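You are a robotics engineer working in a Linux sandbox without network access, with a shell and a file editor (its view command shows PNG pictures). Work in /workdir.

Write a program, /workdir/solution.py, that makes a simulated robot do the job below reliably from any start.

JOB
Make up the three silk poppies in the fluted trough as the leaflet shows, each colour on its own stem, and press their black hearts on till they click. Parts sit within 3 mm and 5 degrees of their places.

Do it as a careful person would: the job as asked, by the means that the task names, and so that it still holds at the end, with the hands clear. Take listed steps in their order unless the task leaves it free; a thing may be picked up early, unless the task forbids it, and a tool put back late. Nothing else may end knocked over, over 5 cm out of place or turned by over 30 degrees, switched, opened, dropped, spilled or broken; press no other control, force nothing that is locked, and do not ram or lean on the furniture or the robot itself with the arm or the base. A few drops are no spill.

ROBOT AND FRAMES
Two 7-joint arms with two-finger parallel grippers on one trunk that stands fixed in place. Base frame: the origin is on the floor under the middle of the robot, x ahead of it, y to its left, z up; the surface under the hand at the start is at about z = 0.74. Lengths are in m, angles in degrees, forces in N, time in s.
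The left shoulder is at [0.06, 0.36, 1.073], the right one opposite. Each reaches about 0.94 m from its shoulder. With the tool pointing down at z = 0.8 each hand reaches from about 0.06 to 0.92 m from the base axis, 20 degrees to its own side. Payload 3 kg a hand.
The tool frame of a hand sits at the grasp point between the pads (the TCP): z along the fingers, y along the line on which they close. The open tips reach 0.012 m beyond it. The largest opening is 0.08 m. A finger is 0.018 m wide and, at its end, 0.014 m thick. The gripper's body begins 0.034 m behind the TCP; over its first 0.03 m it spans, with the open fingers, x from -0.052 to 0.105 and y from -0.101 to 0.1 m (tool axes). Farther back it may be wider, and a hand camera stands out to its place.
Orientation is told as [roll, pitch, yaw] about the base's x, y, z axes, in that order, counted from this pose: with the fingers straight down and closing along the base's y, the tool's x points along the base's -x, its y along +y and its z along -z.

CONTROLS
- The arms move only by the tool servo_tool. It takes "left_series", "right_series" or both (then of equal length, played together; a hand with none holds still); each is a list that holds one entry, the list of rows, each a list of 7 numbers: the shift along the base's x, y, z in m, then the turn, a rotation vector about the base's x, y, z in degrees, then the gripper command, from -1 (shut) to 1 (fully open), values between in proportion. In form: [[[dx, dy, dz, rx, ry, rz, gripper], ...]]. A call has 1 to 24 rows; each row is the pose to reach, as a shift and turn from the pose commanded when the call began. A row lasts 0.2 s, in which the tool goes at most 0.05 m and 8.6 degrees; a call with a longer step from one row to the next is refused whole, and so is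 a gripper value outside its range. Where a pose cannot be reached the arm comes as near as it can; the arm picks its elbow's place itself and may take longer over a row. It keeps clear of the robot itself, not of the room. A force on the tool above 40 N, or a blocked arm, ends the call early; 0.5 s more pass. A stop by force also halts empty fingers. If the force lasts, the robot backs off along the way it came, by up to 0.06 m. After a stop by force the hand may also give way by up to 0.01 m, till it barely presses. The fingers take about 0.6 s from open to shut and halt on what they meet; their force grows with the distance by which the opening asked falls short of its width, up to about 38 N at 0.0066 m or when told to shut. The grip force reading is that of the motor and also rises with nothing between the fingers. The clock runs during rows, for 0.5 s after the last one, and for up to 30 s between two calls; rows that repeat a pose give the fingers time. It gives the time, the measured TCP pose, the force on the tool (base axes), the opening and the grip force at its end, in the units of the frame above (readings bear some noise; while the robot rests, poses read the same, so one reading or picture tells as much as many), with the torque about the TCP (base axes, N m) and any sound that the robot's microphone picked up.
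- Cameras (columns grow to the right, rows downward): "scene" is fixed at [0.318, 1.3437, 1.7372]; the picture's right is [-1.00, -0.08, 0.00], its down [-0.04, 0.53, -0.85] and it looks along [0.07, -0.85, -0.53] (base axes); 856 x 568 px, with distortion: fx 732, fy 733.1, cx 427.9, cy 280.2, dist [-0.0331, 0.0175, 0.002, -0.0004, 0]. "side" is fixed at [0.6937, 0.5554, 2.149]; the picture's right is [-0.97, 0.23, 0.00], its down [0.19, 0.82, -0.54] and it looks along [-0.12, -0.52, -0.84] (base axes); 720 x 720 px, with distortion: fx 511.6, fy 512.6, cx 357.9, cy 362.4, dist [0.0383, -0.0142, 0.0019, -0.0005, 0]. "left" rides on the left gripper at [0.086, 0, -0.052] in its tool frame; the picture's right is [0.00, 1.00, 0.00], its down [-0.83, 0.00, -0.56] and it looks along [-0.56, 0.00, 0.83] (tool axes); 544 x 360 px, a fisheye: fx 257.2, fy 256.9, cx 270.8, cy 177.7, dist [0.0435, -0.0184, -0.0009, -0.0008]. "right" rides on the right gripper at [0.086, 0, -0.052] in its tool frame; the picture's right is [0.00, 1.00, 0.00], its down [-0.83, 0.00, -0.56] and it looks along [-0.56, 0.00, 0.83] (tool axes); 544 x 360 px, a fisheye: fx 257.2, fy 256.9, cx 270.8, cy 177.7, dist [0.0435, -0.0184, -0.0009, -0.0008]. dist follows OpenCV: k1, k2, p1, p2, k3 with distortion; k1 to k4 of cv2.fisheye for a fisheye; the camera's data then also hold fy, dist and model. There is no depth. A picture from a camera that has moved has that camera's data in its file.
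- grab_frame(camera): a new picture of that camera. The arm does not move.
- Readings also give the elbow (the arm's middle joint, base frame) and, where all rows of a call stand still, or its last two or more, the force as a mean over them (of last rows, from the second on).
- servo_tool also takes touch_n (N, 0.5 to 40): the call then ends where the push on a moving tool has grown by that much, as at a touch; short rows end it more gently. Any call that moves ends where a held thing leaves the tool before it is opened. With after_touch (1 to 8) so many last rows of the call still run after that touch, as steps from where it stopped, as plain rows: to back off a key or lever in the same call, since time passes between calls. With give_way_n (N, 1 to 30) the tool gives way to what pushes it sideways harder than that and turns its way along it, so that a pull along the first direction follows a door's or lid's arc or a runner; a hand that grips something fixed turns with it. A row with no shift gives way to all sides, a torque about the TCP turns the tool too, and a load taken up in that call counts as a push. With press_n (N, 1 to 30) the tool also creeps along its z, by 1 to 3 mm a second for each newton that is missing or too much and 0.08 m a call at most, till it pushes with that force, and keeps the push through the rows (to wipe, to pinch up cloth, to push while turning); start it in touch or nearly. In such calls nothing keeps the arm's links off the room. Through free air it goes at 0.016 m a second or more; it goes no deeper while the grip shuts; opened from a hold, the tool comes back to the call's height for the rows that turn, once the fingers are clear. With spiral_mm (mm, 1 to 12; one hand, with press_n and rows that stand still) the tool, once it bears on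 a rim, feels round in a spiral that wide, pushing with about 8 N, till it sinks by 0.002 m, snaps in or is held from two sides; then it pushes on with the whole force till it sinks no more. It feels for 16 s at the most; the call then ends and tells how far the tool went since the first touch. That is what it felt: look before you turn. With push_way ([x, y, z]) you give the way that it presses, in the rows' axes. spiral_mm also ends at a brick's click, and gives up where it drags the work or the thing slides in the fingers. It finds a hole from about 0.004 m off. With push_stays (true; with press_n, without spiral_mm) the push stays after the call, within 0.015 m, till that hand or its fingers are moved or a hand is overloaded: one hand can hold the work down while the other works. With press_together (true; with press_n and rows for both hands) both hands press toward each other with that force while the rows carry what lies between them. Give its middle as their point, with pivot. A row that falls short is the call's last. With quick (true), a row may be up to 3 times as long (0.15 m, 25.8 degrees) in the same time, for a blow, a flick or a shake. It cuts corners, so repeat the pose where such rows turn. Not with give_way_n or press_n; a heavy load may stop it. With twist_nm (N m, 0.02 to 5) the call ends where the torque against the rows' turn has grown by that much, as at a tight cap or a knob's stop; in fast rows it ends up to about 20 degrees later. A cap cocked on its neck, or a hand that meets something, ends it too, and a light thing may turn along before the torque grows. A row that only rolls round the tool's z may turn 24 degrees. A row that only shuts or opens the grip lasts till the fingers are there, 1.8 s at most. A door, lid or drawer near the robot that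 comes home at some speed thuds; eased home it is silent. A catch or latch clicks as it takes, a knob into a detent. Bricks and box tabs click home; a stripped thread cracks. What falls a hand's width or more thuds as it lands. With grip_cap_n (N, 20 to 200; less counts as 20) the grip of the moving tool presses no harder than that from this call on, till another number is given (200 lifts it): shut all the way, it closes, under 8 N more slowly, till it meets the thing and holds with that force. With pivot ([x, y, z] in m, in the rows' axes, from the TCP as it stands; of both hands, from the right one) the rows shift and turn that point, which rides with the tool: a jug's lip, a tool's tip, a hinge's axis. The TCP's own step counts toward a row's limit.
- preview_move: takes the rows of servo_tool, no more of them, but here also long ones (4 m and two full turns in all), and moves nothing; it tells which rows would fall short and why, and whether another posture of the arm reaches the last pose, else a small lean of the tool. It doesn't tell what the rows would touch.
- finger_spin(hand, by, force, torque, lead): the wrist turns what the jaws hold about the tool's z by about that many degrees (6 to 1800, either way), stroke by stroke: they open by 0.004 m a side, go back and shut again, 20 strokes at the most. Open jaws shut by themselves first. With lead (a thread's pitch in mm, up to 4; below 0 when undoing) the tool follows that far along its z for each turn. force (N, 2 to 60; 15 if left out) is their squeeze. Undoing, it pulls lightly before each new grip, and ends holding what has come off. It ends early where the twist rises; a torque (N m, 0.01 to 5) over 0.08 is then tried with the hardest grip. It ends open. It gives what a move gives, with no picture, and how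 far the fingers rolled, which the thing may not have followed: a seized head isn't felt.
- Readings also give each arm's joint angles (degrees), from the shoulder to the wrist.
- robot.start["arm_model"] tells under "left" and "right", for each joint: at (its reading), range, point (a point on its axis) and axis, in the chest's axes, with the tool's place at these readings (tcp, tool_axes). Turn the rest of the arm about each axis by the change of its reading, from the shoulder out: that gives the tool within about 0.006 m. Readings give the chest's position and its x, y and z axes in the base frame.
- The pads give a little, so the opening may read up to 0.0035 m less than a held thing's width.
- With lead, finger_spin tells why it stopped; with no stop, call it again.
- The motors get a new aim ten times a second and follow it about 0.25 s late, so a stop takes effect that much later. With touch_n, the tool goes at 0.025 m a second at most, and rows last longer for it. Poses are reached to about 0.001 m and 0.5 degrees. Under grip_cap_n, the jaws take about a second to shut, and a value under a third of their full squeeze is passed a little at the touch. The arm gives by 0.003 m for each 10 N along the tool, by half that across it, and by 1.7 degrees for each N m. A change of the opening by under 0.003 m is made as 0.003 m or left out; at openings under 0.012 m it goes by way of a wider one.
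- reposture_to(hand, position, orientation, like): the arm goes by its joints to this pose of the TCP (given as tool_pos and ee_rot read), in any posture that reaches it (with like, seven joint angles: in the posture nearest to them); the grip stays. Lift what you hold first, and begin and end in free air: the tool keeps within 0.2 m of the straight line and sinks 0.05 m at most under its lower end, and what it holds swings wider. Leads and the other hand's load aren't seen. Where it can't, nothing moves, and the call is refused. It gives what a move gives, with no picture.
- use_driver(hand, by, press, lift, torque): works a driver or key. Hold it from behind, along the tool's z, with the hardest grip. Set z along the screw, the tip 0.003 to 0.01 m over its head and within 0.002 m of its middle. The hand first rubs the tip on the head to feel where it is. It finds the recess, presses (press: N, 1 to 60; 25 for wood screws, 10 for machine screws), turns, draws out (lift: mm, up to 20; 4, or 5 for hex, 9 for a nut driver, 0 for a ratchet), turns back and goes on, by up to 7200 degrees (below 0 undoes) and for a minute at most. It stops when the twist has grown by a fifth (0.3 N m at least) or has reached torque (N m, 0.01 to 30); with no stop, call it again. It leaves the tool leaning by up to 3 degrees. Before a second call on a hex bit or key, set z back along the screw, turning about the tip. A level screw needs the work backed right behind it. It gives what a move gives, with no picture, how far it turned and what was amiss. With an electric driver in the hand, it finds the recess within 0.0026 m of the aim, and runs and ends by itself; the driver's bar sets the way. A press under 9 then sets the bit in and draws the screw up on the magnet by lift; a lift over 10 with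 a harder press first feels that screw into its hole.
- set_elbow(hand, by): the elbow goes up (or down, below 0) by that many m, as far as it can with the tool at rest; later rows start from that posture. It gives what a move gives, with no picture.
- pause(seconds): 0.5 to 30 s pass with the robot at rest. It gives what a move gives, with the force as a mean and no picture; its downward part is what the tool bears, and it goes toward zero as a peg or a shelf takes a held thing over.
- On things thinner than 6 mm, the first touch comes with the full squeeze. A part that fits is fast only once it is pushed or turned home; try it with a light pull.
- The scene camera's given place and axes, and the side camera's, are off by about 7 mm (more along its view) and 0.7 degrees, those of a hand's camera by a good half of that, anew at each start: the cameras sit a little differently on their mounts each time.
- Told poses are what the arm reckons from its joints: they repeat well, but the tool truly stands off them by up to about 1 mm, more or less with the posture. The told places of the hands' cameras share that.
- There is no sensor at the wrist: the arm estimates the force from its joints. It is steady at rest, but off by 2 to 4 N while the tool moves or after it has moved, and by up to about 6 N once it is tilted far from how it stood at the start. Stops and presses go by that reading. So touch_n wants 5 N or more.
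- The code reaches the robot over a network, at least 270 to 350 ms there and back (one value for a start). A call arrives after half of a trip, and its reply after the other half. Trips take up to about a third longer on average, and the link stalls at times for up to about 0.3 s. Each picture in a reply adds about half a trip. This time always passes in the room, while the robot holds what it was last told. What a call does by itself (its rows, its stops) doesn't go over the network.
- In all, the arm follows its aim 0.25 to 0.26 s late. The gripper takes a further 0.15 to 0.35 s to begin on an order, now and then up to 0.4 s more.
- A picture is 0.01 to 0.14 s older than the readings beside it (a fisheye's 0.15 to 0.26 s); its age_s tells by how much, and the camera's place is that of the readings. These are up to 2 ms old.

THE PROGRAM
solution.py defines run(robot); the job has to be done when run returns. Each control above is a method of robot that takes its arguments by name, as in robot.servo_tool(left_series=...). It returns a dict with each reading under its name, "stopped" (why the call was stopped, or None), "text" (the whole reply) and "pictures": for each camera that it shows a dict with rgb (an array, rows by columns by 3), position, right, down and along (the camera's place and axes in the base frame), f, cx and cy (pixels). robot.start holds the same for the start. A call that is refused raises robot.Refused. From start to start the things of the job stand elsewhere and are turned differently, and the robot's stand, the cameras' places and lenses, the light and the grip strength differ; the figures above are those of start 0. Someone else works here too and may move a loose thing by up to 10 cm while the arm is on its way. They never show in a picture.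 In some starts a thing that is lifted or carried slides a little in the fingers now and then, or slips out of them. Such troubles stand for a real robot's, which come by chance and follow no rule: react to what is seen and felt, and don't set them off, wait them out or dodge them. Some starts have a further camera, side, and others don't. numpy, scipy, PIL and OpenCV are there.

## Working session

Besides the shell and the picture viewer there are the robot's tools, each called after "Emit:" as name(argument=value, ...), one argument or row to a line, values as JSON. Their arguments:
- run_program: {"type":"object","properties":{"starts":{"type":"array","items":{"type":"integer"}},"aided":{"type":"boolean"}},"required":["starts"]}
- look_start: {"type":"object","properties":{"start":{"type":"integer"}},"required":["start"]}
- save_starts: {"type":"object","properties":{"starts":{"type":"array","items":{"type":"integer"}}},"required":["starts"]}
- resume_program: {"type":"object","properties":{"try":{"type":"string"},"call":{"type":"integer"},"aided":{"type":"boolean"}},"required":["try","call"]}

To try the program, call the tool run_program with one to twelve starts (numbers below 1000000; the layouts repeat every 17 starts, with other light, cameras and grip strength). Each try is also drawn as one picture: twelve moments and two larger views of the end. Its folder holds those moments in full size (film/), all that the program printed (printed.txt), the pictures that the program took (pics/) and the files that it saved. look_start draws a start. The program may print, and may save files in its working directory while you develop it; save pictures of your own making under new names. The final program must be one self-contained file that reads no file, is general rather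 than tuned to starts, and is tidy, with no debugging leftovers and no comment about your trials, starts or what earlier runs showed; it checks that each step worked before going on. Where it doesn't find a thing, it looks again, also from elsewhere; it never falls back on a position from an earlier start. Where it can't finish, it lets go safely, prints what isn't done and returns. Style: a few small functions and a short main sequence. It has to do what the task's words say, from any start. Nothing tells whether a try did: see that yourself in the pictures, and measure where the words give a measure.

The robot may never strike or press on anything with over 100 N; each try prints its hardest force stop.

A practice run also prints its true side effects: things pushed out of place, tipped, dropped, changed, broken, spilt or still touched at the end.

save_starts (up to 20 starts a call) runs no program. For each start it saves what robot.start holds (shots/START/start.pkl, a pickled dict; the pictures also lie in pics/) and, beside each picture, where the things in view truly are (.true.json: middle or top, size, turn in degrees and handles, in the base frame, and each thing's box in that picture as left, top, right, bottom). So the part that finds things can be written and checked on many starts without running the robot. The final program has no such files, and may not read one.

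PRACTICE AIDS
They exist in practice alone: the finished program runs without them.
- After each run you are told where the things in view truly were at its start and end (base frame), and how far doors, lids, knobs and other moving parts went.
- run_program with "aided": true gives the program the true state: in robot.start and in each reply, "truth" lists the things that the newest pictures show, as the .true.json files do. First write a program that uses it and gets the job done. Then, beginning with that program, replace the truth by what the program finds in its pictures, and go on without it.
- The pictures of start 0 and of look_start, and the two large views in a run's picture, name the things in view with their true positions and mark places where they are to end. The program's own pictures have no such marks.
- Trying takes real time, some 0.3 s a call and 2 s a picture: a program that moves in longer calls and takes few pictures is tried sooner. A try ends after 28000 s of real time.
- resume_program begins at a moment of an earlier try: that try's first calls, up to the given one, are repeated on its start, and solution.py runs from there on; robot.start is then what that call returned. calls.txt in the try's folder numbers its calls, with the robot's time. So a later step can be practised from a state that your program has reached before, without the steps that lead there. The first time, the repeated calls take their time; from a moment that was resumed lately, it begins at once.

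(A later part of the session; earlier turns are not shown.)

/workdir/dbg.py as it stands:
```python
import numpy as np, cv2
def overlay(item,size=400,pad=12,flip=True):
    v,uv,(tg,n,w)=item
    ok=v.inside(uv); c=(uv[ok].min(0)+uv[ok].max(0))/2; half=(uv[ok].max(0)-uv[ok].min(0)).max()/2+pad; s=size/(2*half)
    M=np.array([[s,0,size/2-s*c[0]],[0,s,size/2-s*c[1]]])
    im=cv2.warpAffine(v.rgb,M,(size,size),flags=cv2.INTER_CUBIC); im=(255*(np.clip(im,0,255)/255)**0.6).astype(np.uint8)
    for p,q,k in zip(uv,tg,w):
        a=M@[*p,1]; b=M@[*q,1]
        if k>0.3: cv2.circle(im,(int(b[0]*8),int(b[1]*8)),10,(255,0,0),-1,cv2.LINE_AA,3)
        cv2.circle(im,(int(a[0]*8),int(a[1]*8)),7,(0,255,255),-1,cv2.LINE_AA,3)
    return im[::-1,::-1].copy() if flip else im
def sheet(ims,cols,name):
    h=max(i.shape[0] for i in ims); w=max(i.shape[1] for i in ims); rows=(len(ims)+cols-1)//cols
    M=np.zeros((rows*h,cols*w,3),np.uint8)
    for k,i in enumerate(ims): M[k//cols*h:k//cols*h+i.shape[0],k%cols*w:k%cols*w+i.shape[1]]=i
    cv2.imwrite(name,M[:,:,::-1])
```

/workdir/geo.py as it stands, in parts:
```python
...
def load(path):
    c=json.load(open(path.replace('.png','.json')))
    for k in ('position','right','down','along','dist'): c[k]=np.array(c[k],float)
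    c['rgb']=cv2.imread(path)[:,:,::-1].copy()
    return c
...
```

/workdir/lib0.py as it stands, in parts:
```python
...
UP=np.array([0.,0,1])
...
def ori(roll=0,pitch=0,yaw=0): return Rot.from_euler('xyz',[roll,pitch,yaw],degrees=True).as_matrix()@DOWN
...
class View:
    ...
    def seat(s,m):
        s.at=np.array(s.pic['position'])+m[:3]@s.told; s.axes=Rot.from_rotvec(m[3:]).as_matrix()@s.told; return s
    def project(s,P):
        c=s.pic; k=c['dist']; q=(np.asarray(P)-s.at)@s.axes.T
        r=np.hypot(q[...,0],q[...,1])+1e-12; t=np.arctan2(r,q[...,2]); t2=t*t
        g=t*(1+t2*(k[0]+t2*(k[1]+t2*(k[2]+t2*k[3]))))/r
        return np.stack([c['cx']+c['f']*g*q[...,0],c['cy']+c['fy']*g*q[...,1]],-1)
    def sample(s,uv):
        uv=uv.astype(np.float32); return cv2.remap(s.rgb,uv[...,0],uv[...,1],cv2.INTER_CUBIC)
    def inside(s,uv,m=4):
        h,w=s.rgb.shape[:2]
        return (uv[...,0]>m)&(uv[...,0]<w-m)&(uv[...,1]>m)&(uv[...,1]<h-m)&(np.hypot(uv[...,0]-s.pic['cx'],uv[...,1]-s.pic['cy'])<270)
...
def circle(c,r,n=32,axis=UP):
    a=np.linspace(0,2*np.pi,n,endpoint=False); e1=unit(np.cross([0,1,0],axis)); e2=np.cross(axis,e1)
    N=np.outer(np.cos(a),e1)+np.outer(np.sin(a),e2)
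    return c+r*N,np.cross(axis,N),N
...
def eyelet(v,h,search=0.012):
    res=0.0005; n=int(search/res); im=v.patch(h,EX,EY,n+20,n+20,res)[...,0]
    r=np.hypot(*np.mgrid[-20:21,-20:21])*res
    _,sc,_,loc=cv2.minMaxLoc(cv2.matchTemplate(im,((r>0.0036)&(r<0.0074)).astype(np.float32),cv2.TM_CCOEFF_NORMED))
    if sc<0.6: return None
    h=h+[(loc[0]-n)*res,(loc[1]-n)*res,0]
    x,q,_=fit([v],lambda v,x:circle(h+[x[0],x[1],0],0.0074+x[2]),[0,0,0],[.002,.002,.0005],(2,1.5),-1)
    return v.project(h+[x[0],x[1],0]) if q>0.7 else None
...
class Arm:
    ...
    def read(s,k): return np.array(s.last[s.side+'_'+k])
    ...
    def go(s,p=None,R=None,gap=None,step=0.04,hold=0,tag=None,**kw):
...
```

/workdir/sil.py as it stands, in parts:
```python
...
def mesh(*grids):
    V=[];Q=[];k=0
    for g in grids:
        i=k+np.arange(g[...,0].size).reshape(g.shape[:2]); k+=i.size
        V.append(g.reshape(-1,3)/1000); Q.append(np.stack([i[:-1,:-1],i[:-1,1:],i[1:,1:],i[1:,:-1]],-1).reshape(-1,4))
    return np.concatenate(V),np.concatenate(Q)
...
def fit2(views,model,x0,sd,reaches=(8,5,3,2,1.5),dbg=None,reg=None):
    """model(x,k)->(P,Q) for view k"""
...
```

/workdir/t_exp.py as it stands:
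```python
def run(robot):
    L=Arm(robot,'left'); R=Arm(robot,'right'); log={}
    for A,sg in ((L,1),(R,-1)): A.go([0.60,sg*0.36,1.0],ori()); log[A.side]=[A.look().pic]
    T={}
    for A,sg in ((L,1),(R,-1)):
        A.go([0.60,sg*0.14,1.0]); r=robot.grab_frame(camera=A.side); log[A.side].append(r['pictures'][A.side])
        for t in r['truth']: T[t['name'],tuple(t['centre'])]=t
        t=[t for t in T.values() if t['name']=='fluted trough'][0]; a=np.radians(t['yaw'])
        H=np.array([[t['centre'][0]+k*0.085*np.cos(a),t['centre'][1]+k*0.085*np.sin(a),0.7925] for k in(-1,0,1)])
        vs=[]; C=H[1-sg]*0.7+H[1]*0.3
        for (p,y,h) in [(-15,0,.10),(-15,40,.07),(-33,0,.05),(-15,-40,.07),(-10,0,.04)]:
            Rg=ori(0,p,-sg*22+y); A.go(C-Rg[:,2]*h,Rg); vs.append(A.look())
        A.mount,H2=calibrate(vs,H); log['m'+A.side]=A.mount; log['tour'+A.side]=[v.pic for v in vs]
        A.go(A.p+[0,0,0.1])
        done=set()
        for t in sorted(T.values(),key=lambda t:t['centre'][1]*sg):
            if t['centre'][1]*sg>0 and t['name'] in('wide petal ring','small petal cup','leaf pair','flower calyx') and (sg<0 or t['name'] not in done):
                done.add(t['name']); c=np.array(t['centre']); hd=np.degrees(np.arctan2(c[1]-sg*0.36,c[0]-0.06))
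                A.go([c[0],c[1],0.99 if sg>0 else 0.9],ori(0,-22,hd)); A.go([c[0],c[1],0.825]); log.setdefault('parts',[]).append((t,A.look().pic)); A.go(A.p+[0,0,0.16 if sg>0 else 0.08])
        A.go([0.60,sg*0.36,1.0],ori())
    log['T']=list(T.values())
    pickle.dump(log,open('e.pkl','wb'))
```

View /workdir/v/a.png

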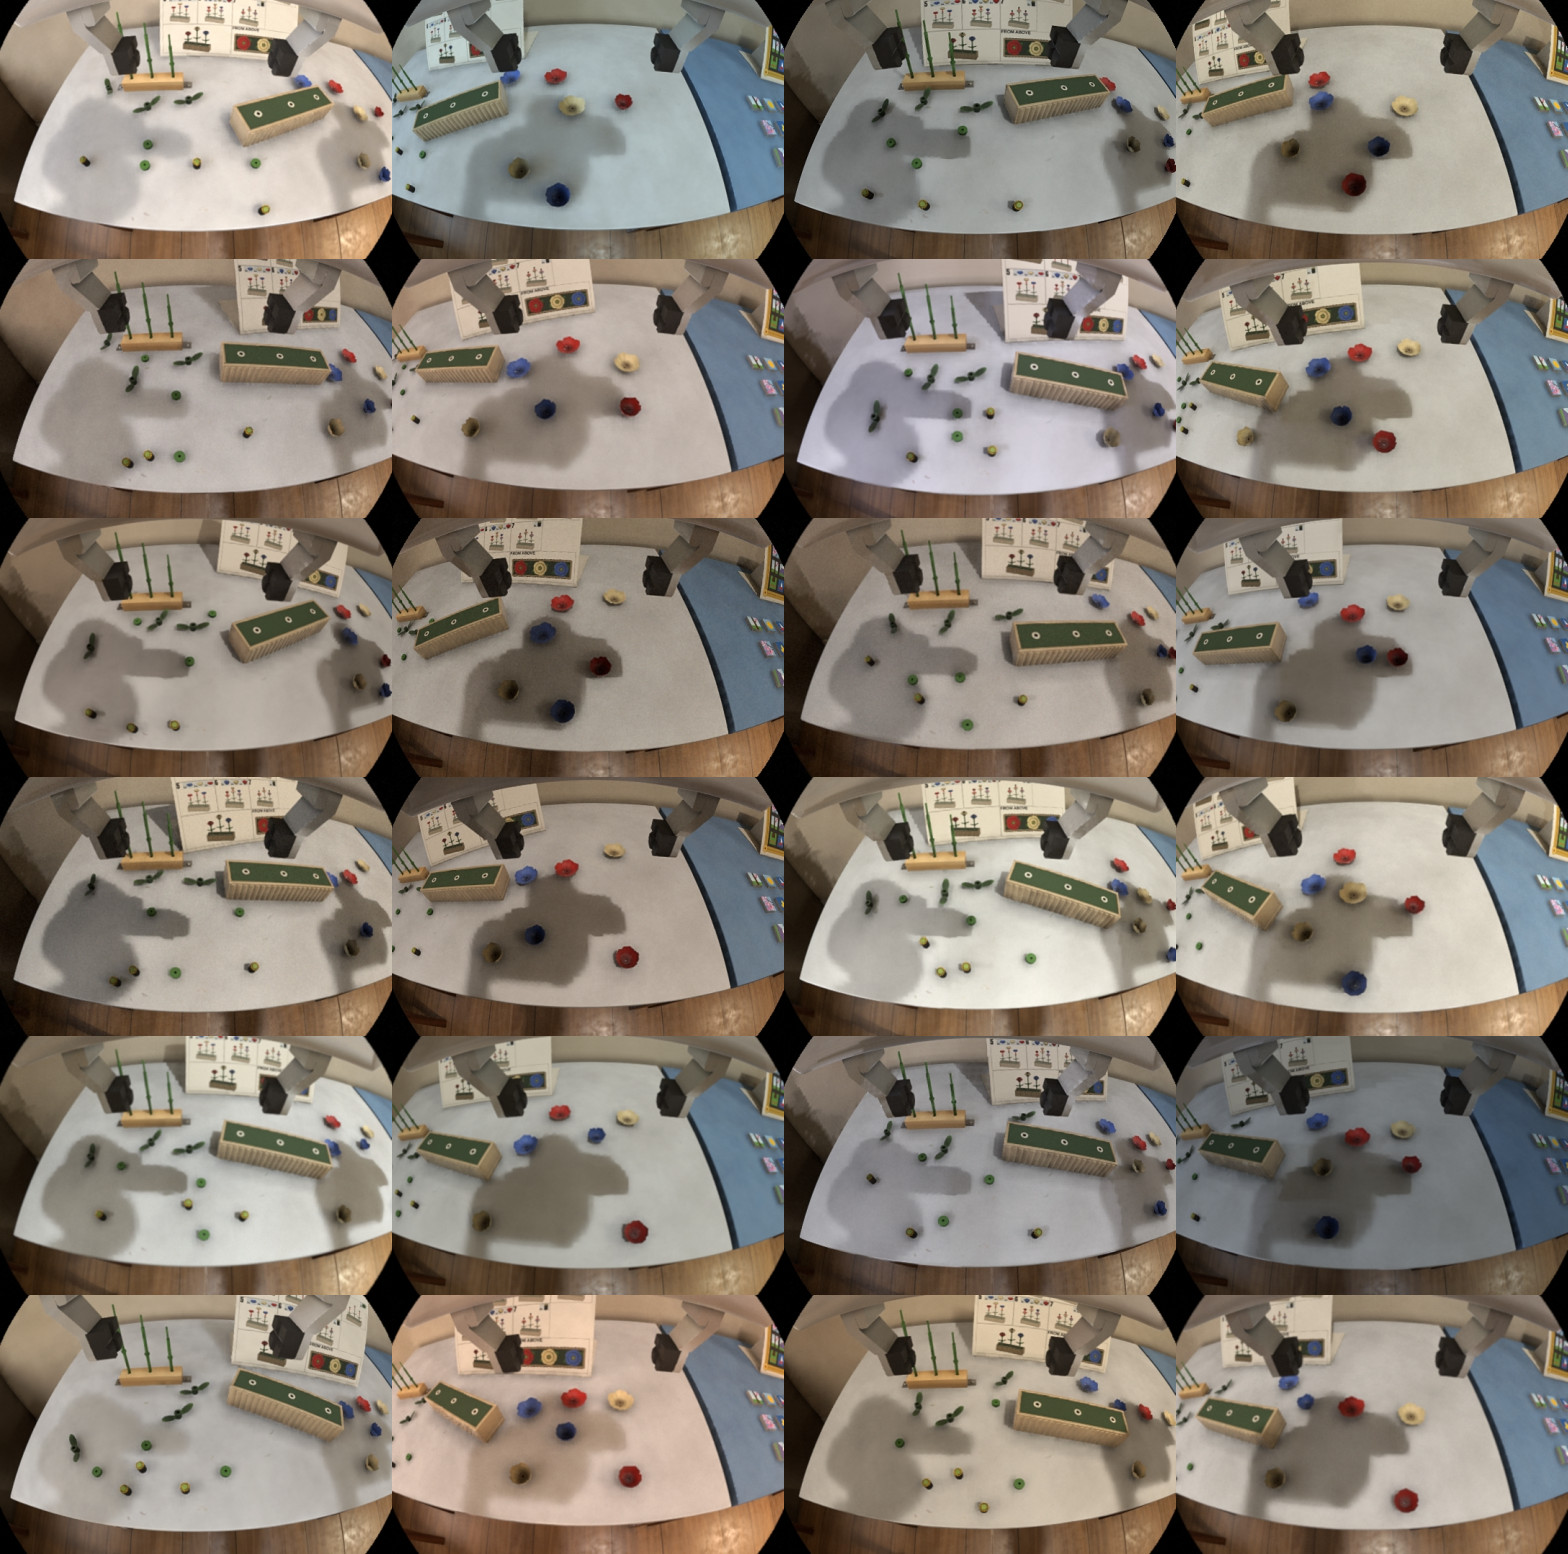

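View /workdir/v/b.png

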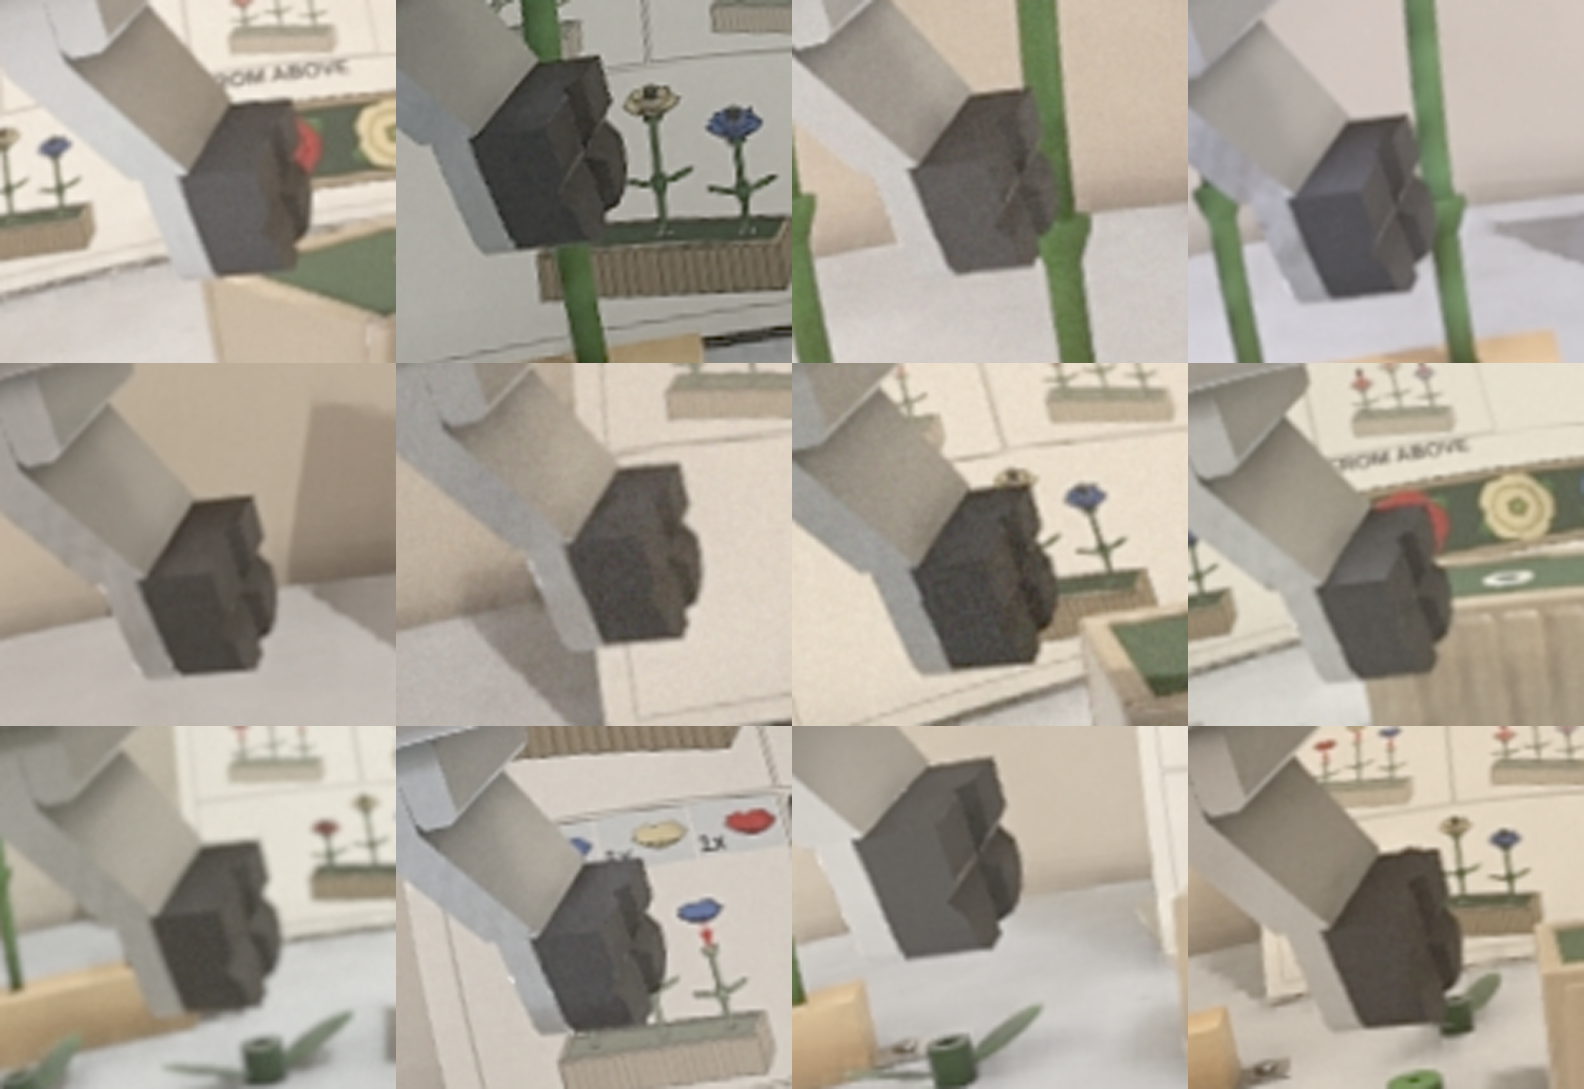

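```bash
cd /workdir && cat > t.py <<'E'
from sil import *
from dbg import *
import glob
def box(x0,x1,y0,y1,z0,z1):
    return np.array([[[x,y,z] for x,y in((x0,y0),(x1,y0),(x1,y1),(x0,y1),(x0,y0))] for z in(z0,z1)],float)
D=[]
for f in sorted(glob.glob('runs/019*/e.pkl')):
    if '105' in f: continue
    L=pickle.load(open(f,'rb')); t=[t for t in L['T'] if t['name']=='fluted trough'][0]
    for side in('left','right'):
        a=np.radians(t['yaw']); H=np.array([[t['centre'][0]+k*0.085*np.cos(a),t['centre'][1]+k*0.085*np.sin(a),0.7925] for k in(-1,0,1)])
        vs=[View(p,L['m'+side]*0.5) for p in L['tour'+side]]
        obs=[(v,k,uv) for v in vs for k in range(3) if (uv:=eyelet(v,H[k],0.018)) is not None]
        def g(x):
            u=np.array([np.cos(a+x[9]),np.sin(a+x[9]),x[10]])
            return np.concatenate([v.seat(x[:6]).project(H[1]+x[6:9]+(k-1)*0.085*u)-uv for v,k,uv in obs]+[x[:3]/0.004*0.4,x[3:6]/0.006*0.4,x[6:9]/0.0006*0.4,x[9:]/[0.006,0.003]*0.4])
        r=least_squares(g,np.zeros(11),x_scale=0.001,loss='soft_l1',f_scale=0.5)
        D.append((f[14:17],side,L[side],r.x[:6],len(obs),r.fun[:2*len(obs)].std()))
pickle.dump(D,open('mounts.pkl','wb'))
vs=[View(d[2][0],d[3]) for d in D for sg in(1,-1)]
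def model(x,k):
    v=vs[k]; V,Q=mesh(box(x[0],x[1],40+x[2],40+x[3],x[4],x[5])); V=V*[1,1-2*(k%2),1]
    return V@v.R.T+v.tcp,Q
d=[]; x,q,e=fit2(vs,model,[-9,9,0,8,-5,12],[2]*6,(8,5,3,2,2),dbg=d); print(x,q,e)
sheet([overlay(i,260) for i in d[:18]],6,'v/a.png')
E
time python3 t.py
```

```text
[-9.01027334  7.76340684 -0.06263068  9.61544553 -4.84671962 10.51829329] 0.3908594815825375 0.7315153665949852
real	0m5.683s
user	0m5.425s
sys	0m0.244s
```

View /workdir/v/a.png

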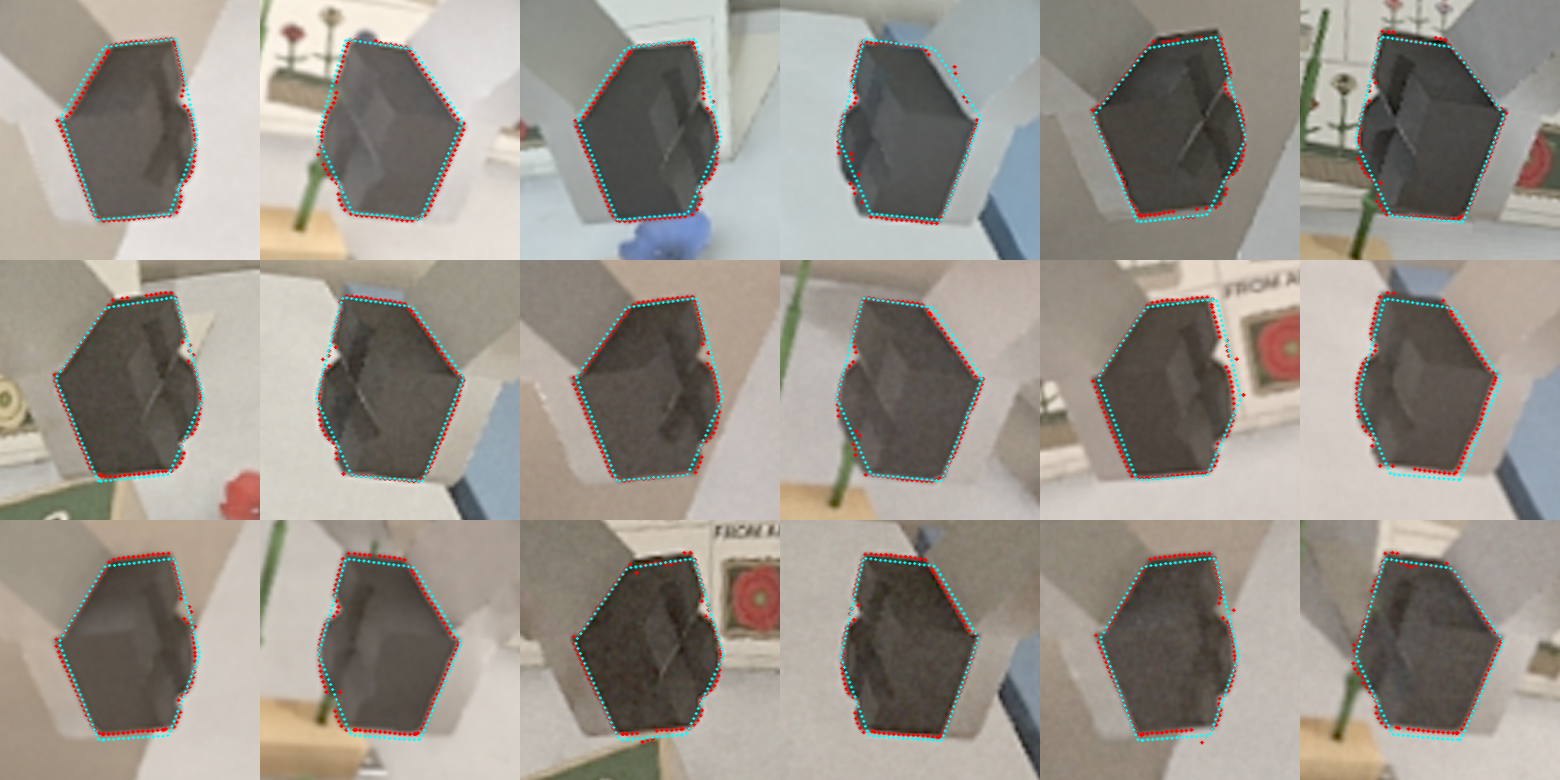

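```bash
cd /workdir && cat > t.py <<'E'
from sil import *
import glob
import matplotlib; matplotlib.use('Agg'); import matplotlib.pyplot as plt
D={(d[0],d[1]):d[3] for d in pickle.load(open('mounts.pkl','rb'))}
fig,ax=plt.subplots(1,2,figsize=(16,8))
X,Y=np.meshgrid(np.linspace(0.57,0.92,40),np.linspace(-0.46,0.42,90)); G=np.stack([X,Y,X*0+0.74],-1)
for f in sorted(glob.glob('runs/019*/e.pkl')):
    if '105' in f: continue
    L=pickle.load(open(f,'rb'))
    for side in('left','right'):
        m=D[f[14:17],side]; vs=[View(p,m) for p in L[side]]+[View(p,m) for t,p in L['parts'] if (t['centre'][1]>0)==(side=='left')]
        W=[]
        for v in vs:
            uv=v.project(G); s=v.sample(uv)[v.inside(uv,10)]; b=s.sum(1); W.append(np.median(s[b>np.percentile(b,60)],0))
        print(f[14:17],side,np.round(W[0]),[int(w.mean()) for w in W], 'noise %.1f'%np.std((v.rgb-cv2.GaussianBlur(v.rgb,(0,0),2))[250:300,200:340]))
        for v in vs:
            im=np.log((cv2.GaussianBlur(v.rgb,(0,0),1)+4)/(W[0]+4)).astype(np.float32); v.rgb=im
            def plot(P,c,ms=3):
                uv=v.project(P[None]); s=v.sample(uv)[v.inside(uv,10)]
                ax[0].plot(s[:,0]-s[:,1],s[:,2]-s[:,1],'.',c=c,ms=ms); ax[1].plot(s[:,0]-s[:,2],s.mean(1),'.',c=c,ms=ms)
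            for t in L['T']:
                c=np.array(t['centre']); a=np.radians(t['yaw'])
                if np.linalg.norm(c-v.at)>0.42: continue
                if t['name'] in('wide petal ring','small petal cup'):
                    plot(circle(c+[0,0,0.002],0.017 if 'ring' in t['name'] else 0.011,8)[0],'r' if 'ring' in t['name'] else 'orange')
                    if np.linalg.norm(c-v.at)>0.2: plot(circle(c*[1,1,0]+[0,0,0.74],0.045,8)[0],'grey')
                elif 'calyx' in t['name']: plot(circle(c,0.005,4)[0],'lime')
                elif 'leaf' in t['name']: plot(c+np.outer([-.02,0,.02],[np.cos(a),np.sin(a),0])+[0,0,.002],'g')
                elif 'stem' in t['name']: plot(c+np.outer([-.02,0,.02],UP),'c')
ax[0].grid(); ax[1].grid(); plt.tight_layout(); plt.savefig('v/a.png',dpi=90)
E
python3 t.py
```

```text
Traceback (most recent call last):
  File "/workdir/t.py", line 3, in <module>
    import matplotlib; matplotlib.use('Agg'); import matplotlib.pyplot as plt
    ^^^^^^^^^^^^^^^^^
ModuleNotFoundError: No module named 'matplotlib'
```

View /workdir/v/a.png

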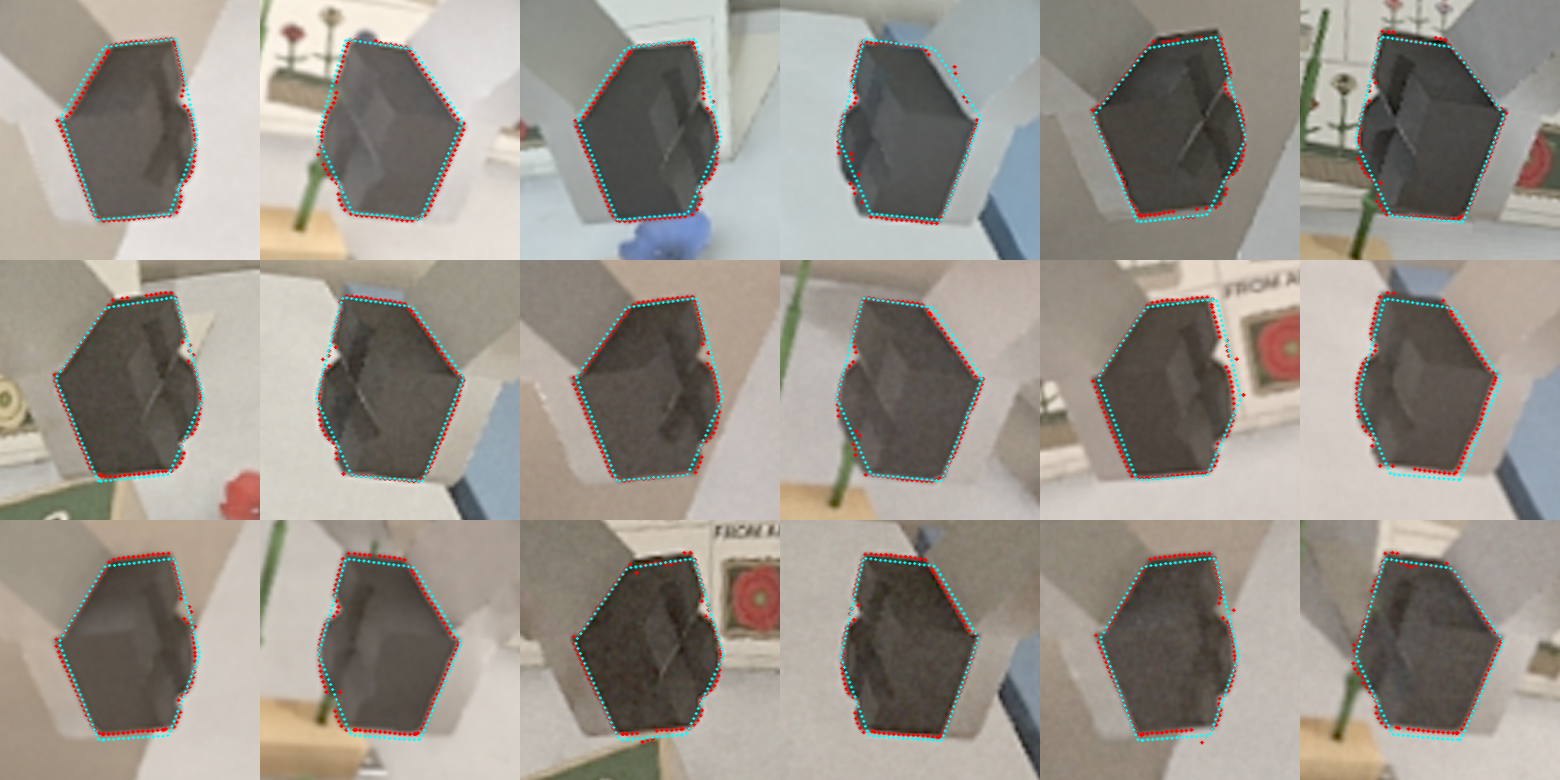

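```bash
cd /workdir && python3 - <<'E'
s=open('t.py').read()
s=s.replace("import matplotlib; matplotlib.use('Agg'); import matplotlib.pyplot as plt\n","")
s=s.replace("fig,ax=plt.subplots(1,2,figsize=(16,8))","""IM=np.full((700,1400,3),255,np.uint8)
COL={'r':(0,0,255),'orange':(0,150,255),'grey':(120,120,120),'lime':(0,255,0),'g':(0,110,0),'c':(200,200,0)}
def dots(k,x,y,c):
    for a,b in zip(x,y): cv2.circle(IM,(int(k*700+300+a*250),int((250 if k==0 else 100)-b*250)),1,COL[c],-1)
for k in(0,1):
    for g in np.arange(-2.5,2,0.5):
        cv2.line(IM,(int(k*700+300+g*250),0),(int(k*700+300+g*250),700),(0,0,0) if g==0 else (220,220,220)) if abs(g)<1.2 or g>0 else 0
        y=int((250 if k==0 else 100)-g*250); cv2.line(IM,(k*700,y),(k*700+699,y),(0,0,0) if g==0 else (220,220,220))""")
s=s.replace("ax[0].plot(s[:,0]-s[:,1],s[:,2]-s[:,1],'.',c=c,ms=ms); ax[1].plot(s[:,0]-s[:,2],s.mean(1),'.',c=c,ms=ms)","dots(0,s[:,0]-s[:,1],s[:,2]-s[:,1],c); dots(1,s[:,0]-s[:,2],s.mean(1),c)")
s=s.replace("ax[0].grid(); ax[1].grid(); plt.tight_layout(); plt.savefig('v/a.png',dpi=90)","cv2.imwrite('v/a.png',IM)")
open('t.py','w').write(s)
E
python3 t.py
```

```text
102 left [221. 212. 205.] [212, 210, 173, 196] noise 19.1
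102 right [165. 180. 184.] [176, 176, 185, 169, 177, 165, 166, 163] noise 5.3
103 left [151. 154. 151.] [151, 155, 112, 134] noise 15.8
103 right [179. 176. 164.] [173, 157, 145, 161, 143, 141, 147, 150] noise 5.7
104 left [179. 171. 166.] [171, 169, 157, 157] noise 9.4
104 right [187. 175. 168.] [176, 181, 172, 170, 167, 175, 166, 168] noise 5.3
106 left [194. 183. 172.] [183, 162, 146, 151] noise 10.3
106 right [158. 149. 138.] [148, 170, 157, 161, 173, 156, 146, 119] noise 5.9
107 left [183. 173. 164.] [173, 163, 166, 173] noise 12.6
107 right [166. 164. 160.] [163, 154, 139, 156, 152, 155, 153, 145] noise 5.2
108 left [185. 176. 165.] [175, 175, 169, 150] noise 15.7
108 right [168. 156. 145.] [156, 155, 155, 138, 144, 157, 150, 124] noise 6.2
109 left [216. 213. 202.] [210, 207, 171, 200] noise 14.9
109 right [206. 201. 189.] [198, 185, 185, 184, 217, 204, 186, 198] noise 6.1
110 left [197. 197. 192.] [195, 201, 184, 180] noise 13.7
110 right [170. 169. 162.] [167, 185, 176, 181, 176, 162, 188, 117] noise 5.1
112 left [165. 163. 165.] [164, 156, 165, 138] noise 14.3
112 right [114. 118. 122.] [117, 111, 111, 108, 110, 120, 103, 121] noise 4.0
114 left [190. 185. 179.] [184, 171, 166, 155] noise 4.3
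114 right [207. 183. 166.] [185, 160, 144, 160, 149, 143, 142, 153] noise 4.3
116 left [209. 194. 174.] [192, 176, 157, 159] noise 16.0
116 right [190. 182. 173.] [181, 167, 172, 165, 177, 167, 169, 174] noise 4.4
```

View /workdir/v/a.png

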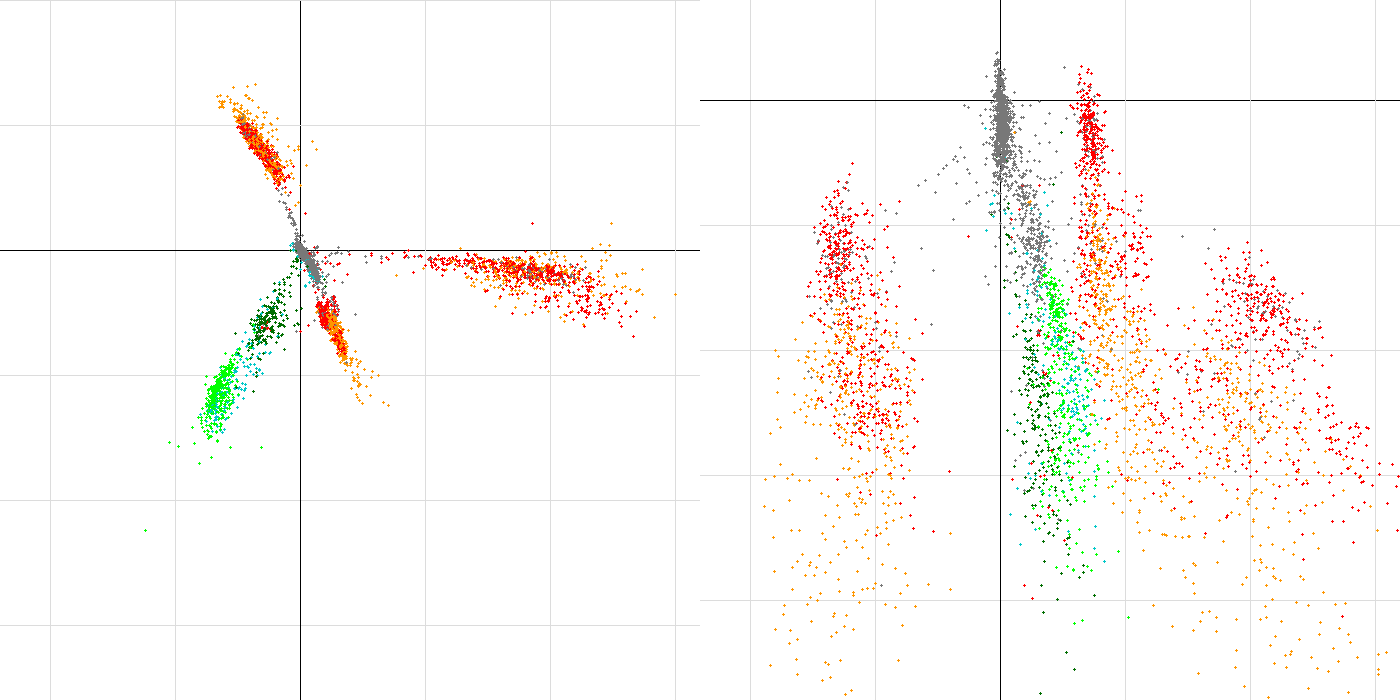

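```bash
cd /workdir
cat > t_exp.py <<'E'
def run(robot):
    R=Arm(robot,'right'); L=Arm(robot,'left'); L.go([0.6,0.38,1.0],ori()); R.go([0.6,-0.36,1.0],ori()); out={}
    for d in (0.50,0.56,0.62,0.68,0.74,0.78,0.82,0.86,0.90):
      for z in (0.757,0.95):
        for h in range(-120,121,30):
          for t in (-50,-30,0,10,20,30,40):
            p=np.array([0.06+d*np.cos(0.26),-0.36+d*np.sin(0.26),z]); rows=[]
            for k in (0.5,1):
                w=Rot.from_matrix(ori(0,-t*k,(h+15)*k)@R.R.T).as_rotvec(degrees=True); rows.append([*((p-R.p)*[k,k,0]),*w,1])
            rows.append([*(p-R.p),*w,1])
            out[d,z,h,t]=robot.preview_move(right_series=[[[float(x) for x in r] for r in rows]])['text']
    pickle.dump(out,open('e.pkl','wb'))
E
cat lib0.py t_exp.py > solution.py
```

```text
(no output)
```

Emit:
run_program(
  starts=[9],
  aided=true,
)

```text
start 9: the program ran to its end; ended at 454 s after 1136 calls; force stops 0; side effects: none; picture: runs/020_start9/film.png
truly, at the start (base frame, m): fluted trough middle [0.713, -0.034, 0.767], turned -102.0 degrees; short stem middle [0.86, 0.198, 0.812], turned -90.0 degrees; leaf pair middle [0.791, 0.153, 0.748], turned -77.0 degrees; flower calyx middle [0.603, 0.04, 0.744], turned -98.0 degrees; wide petal ring middle [0.785, -0.326, 0.748], turned -73.0 degrees; small petal cup middle [0.595, -0.417, 0.751], turned -95.0 degrees; long stem middle [0.86, 0.299, 0.842], turned -90.0 degrees; leaf pair middle [0.748, 0.253, 0.748], turned -49.0 degrees; flower calyx middle [0.744, 0.139, 0.744], turned -63.0 degrees; wide petal ring middle [0.855, -0.457, 0.748], turned -43.0 degrees; small petal cup middle [0.599, -0.208, 0.751], turned -39.0 degrees; medium stem middle [0.86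, 0.247, 0.827], turned -90.0 degrees; leaf pair middle [0.671, 0.389, 0.748], turned 2.0 degrees; flower calyx middle [0.671, 0.213, 0.744], turned -27.0 degrees; wide petal ring middle [0.773, -0.217, 0.748], turned -15.0 degrees; small petal cup middle [0.589, -0.337, 0.751], turned -32.0 degrees
truly, at the end (base frame, m): fluted trough middle [0.713, -0.034, 0.767], turned -102.0 degrees; short stem middle [0.86, 0.198, 0.812], turned -90.0 degrees; leaf pair middle [0.791, 0.153, 0.748], turned -77.0 degrees; flower calyx middle [0.603, 0.04, 0.744], turned -98.0 degrees; wide petal ring middle [0.785, -0.326, 0.748], turned -73.0 degrees; small petal cup middle [0.595, -0.417, 0.751], turned -95.0 degrees; long stem middle [0.86, 0.299, 0.842], turned -90.0 degrees; leaf pair middle [0.748, 0.253, 0.748], turned -49.0 degrees; flower calyx middle [0.744, 0.139, 0.744], turned -63.0 degrees; wide petal ring middle [0.855, -0.457, 0.748], turned -43.0 degrees; small petal cup middle [0.599, -0.208, 0.751], turned -39.0 degrees; medium stem middle [0.86, 0.247, 0.827], turned -90.0 degrees; leaf pair middle [0.671, 0.389, 0.748], turned 2.0 degrees; flower calyx middle [0.671, 0.213, 0.744], turned -27.0 degrees; wide petal ring middle [0.773, -0.217, 0.748], turned -15.0 degrees; small petal cup middle [0.589, -0.337, 0.751], turned -32.0 degrees
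```

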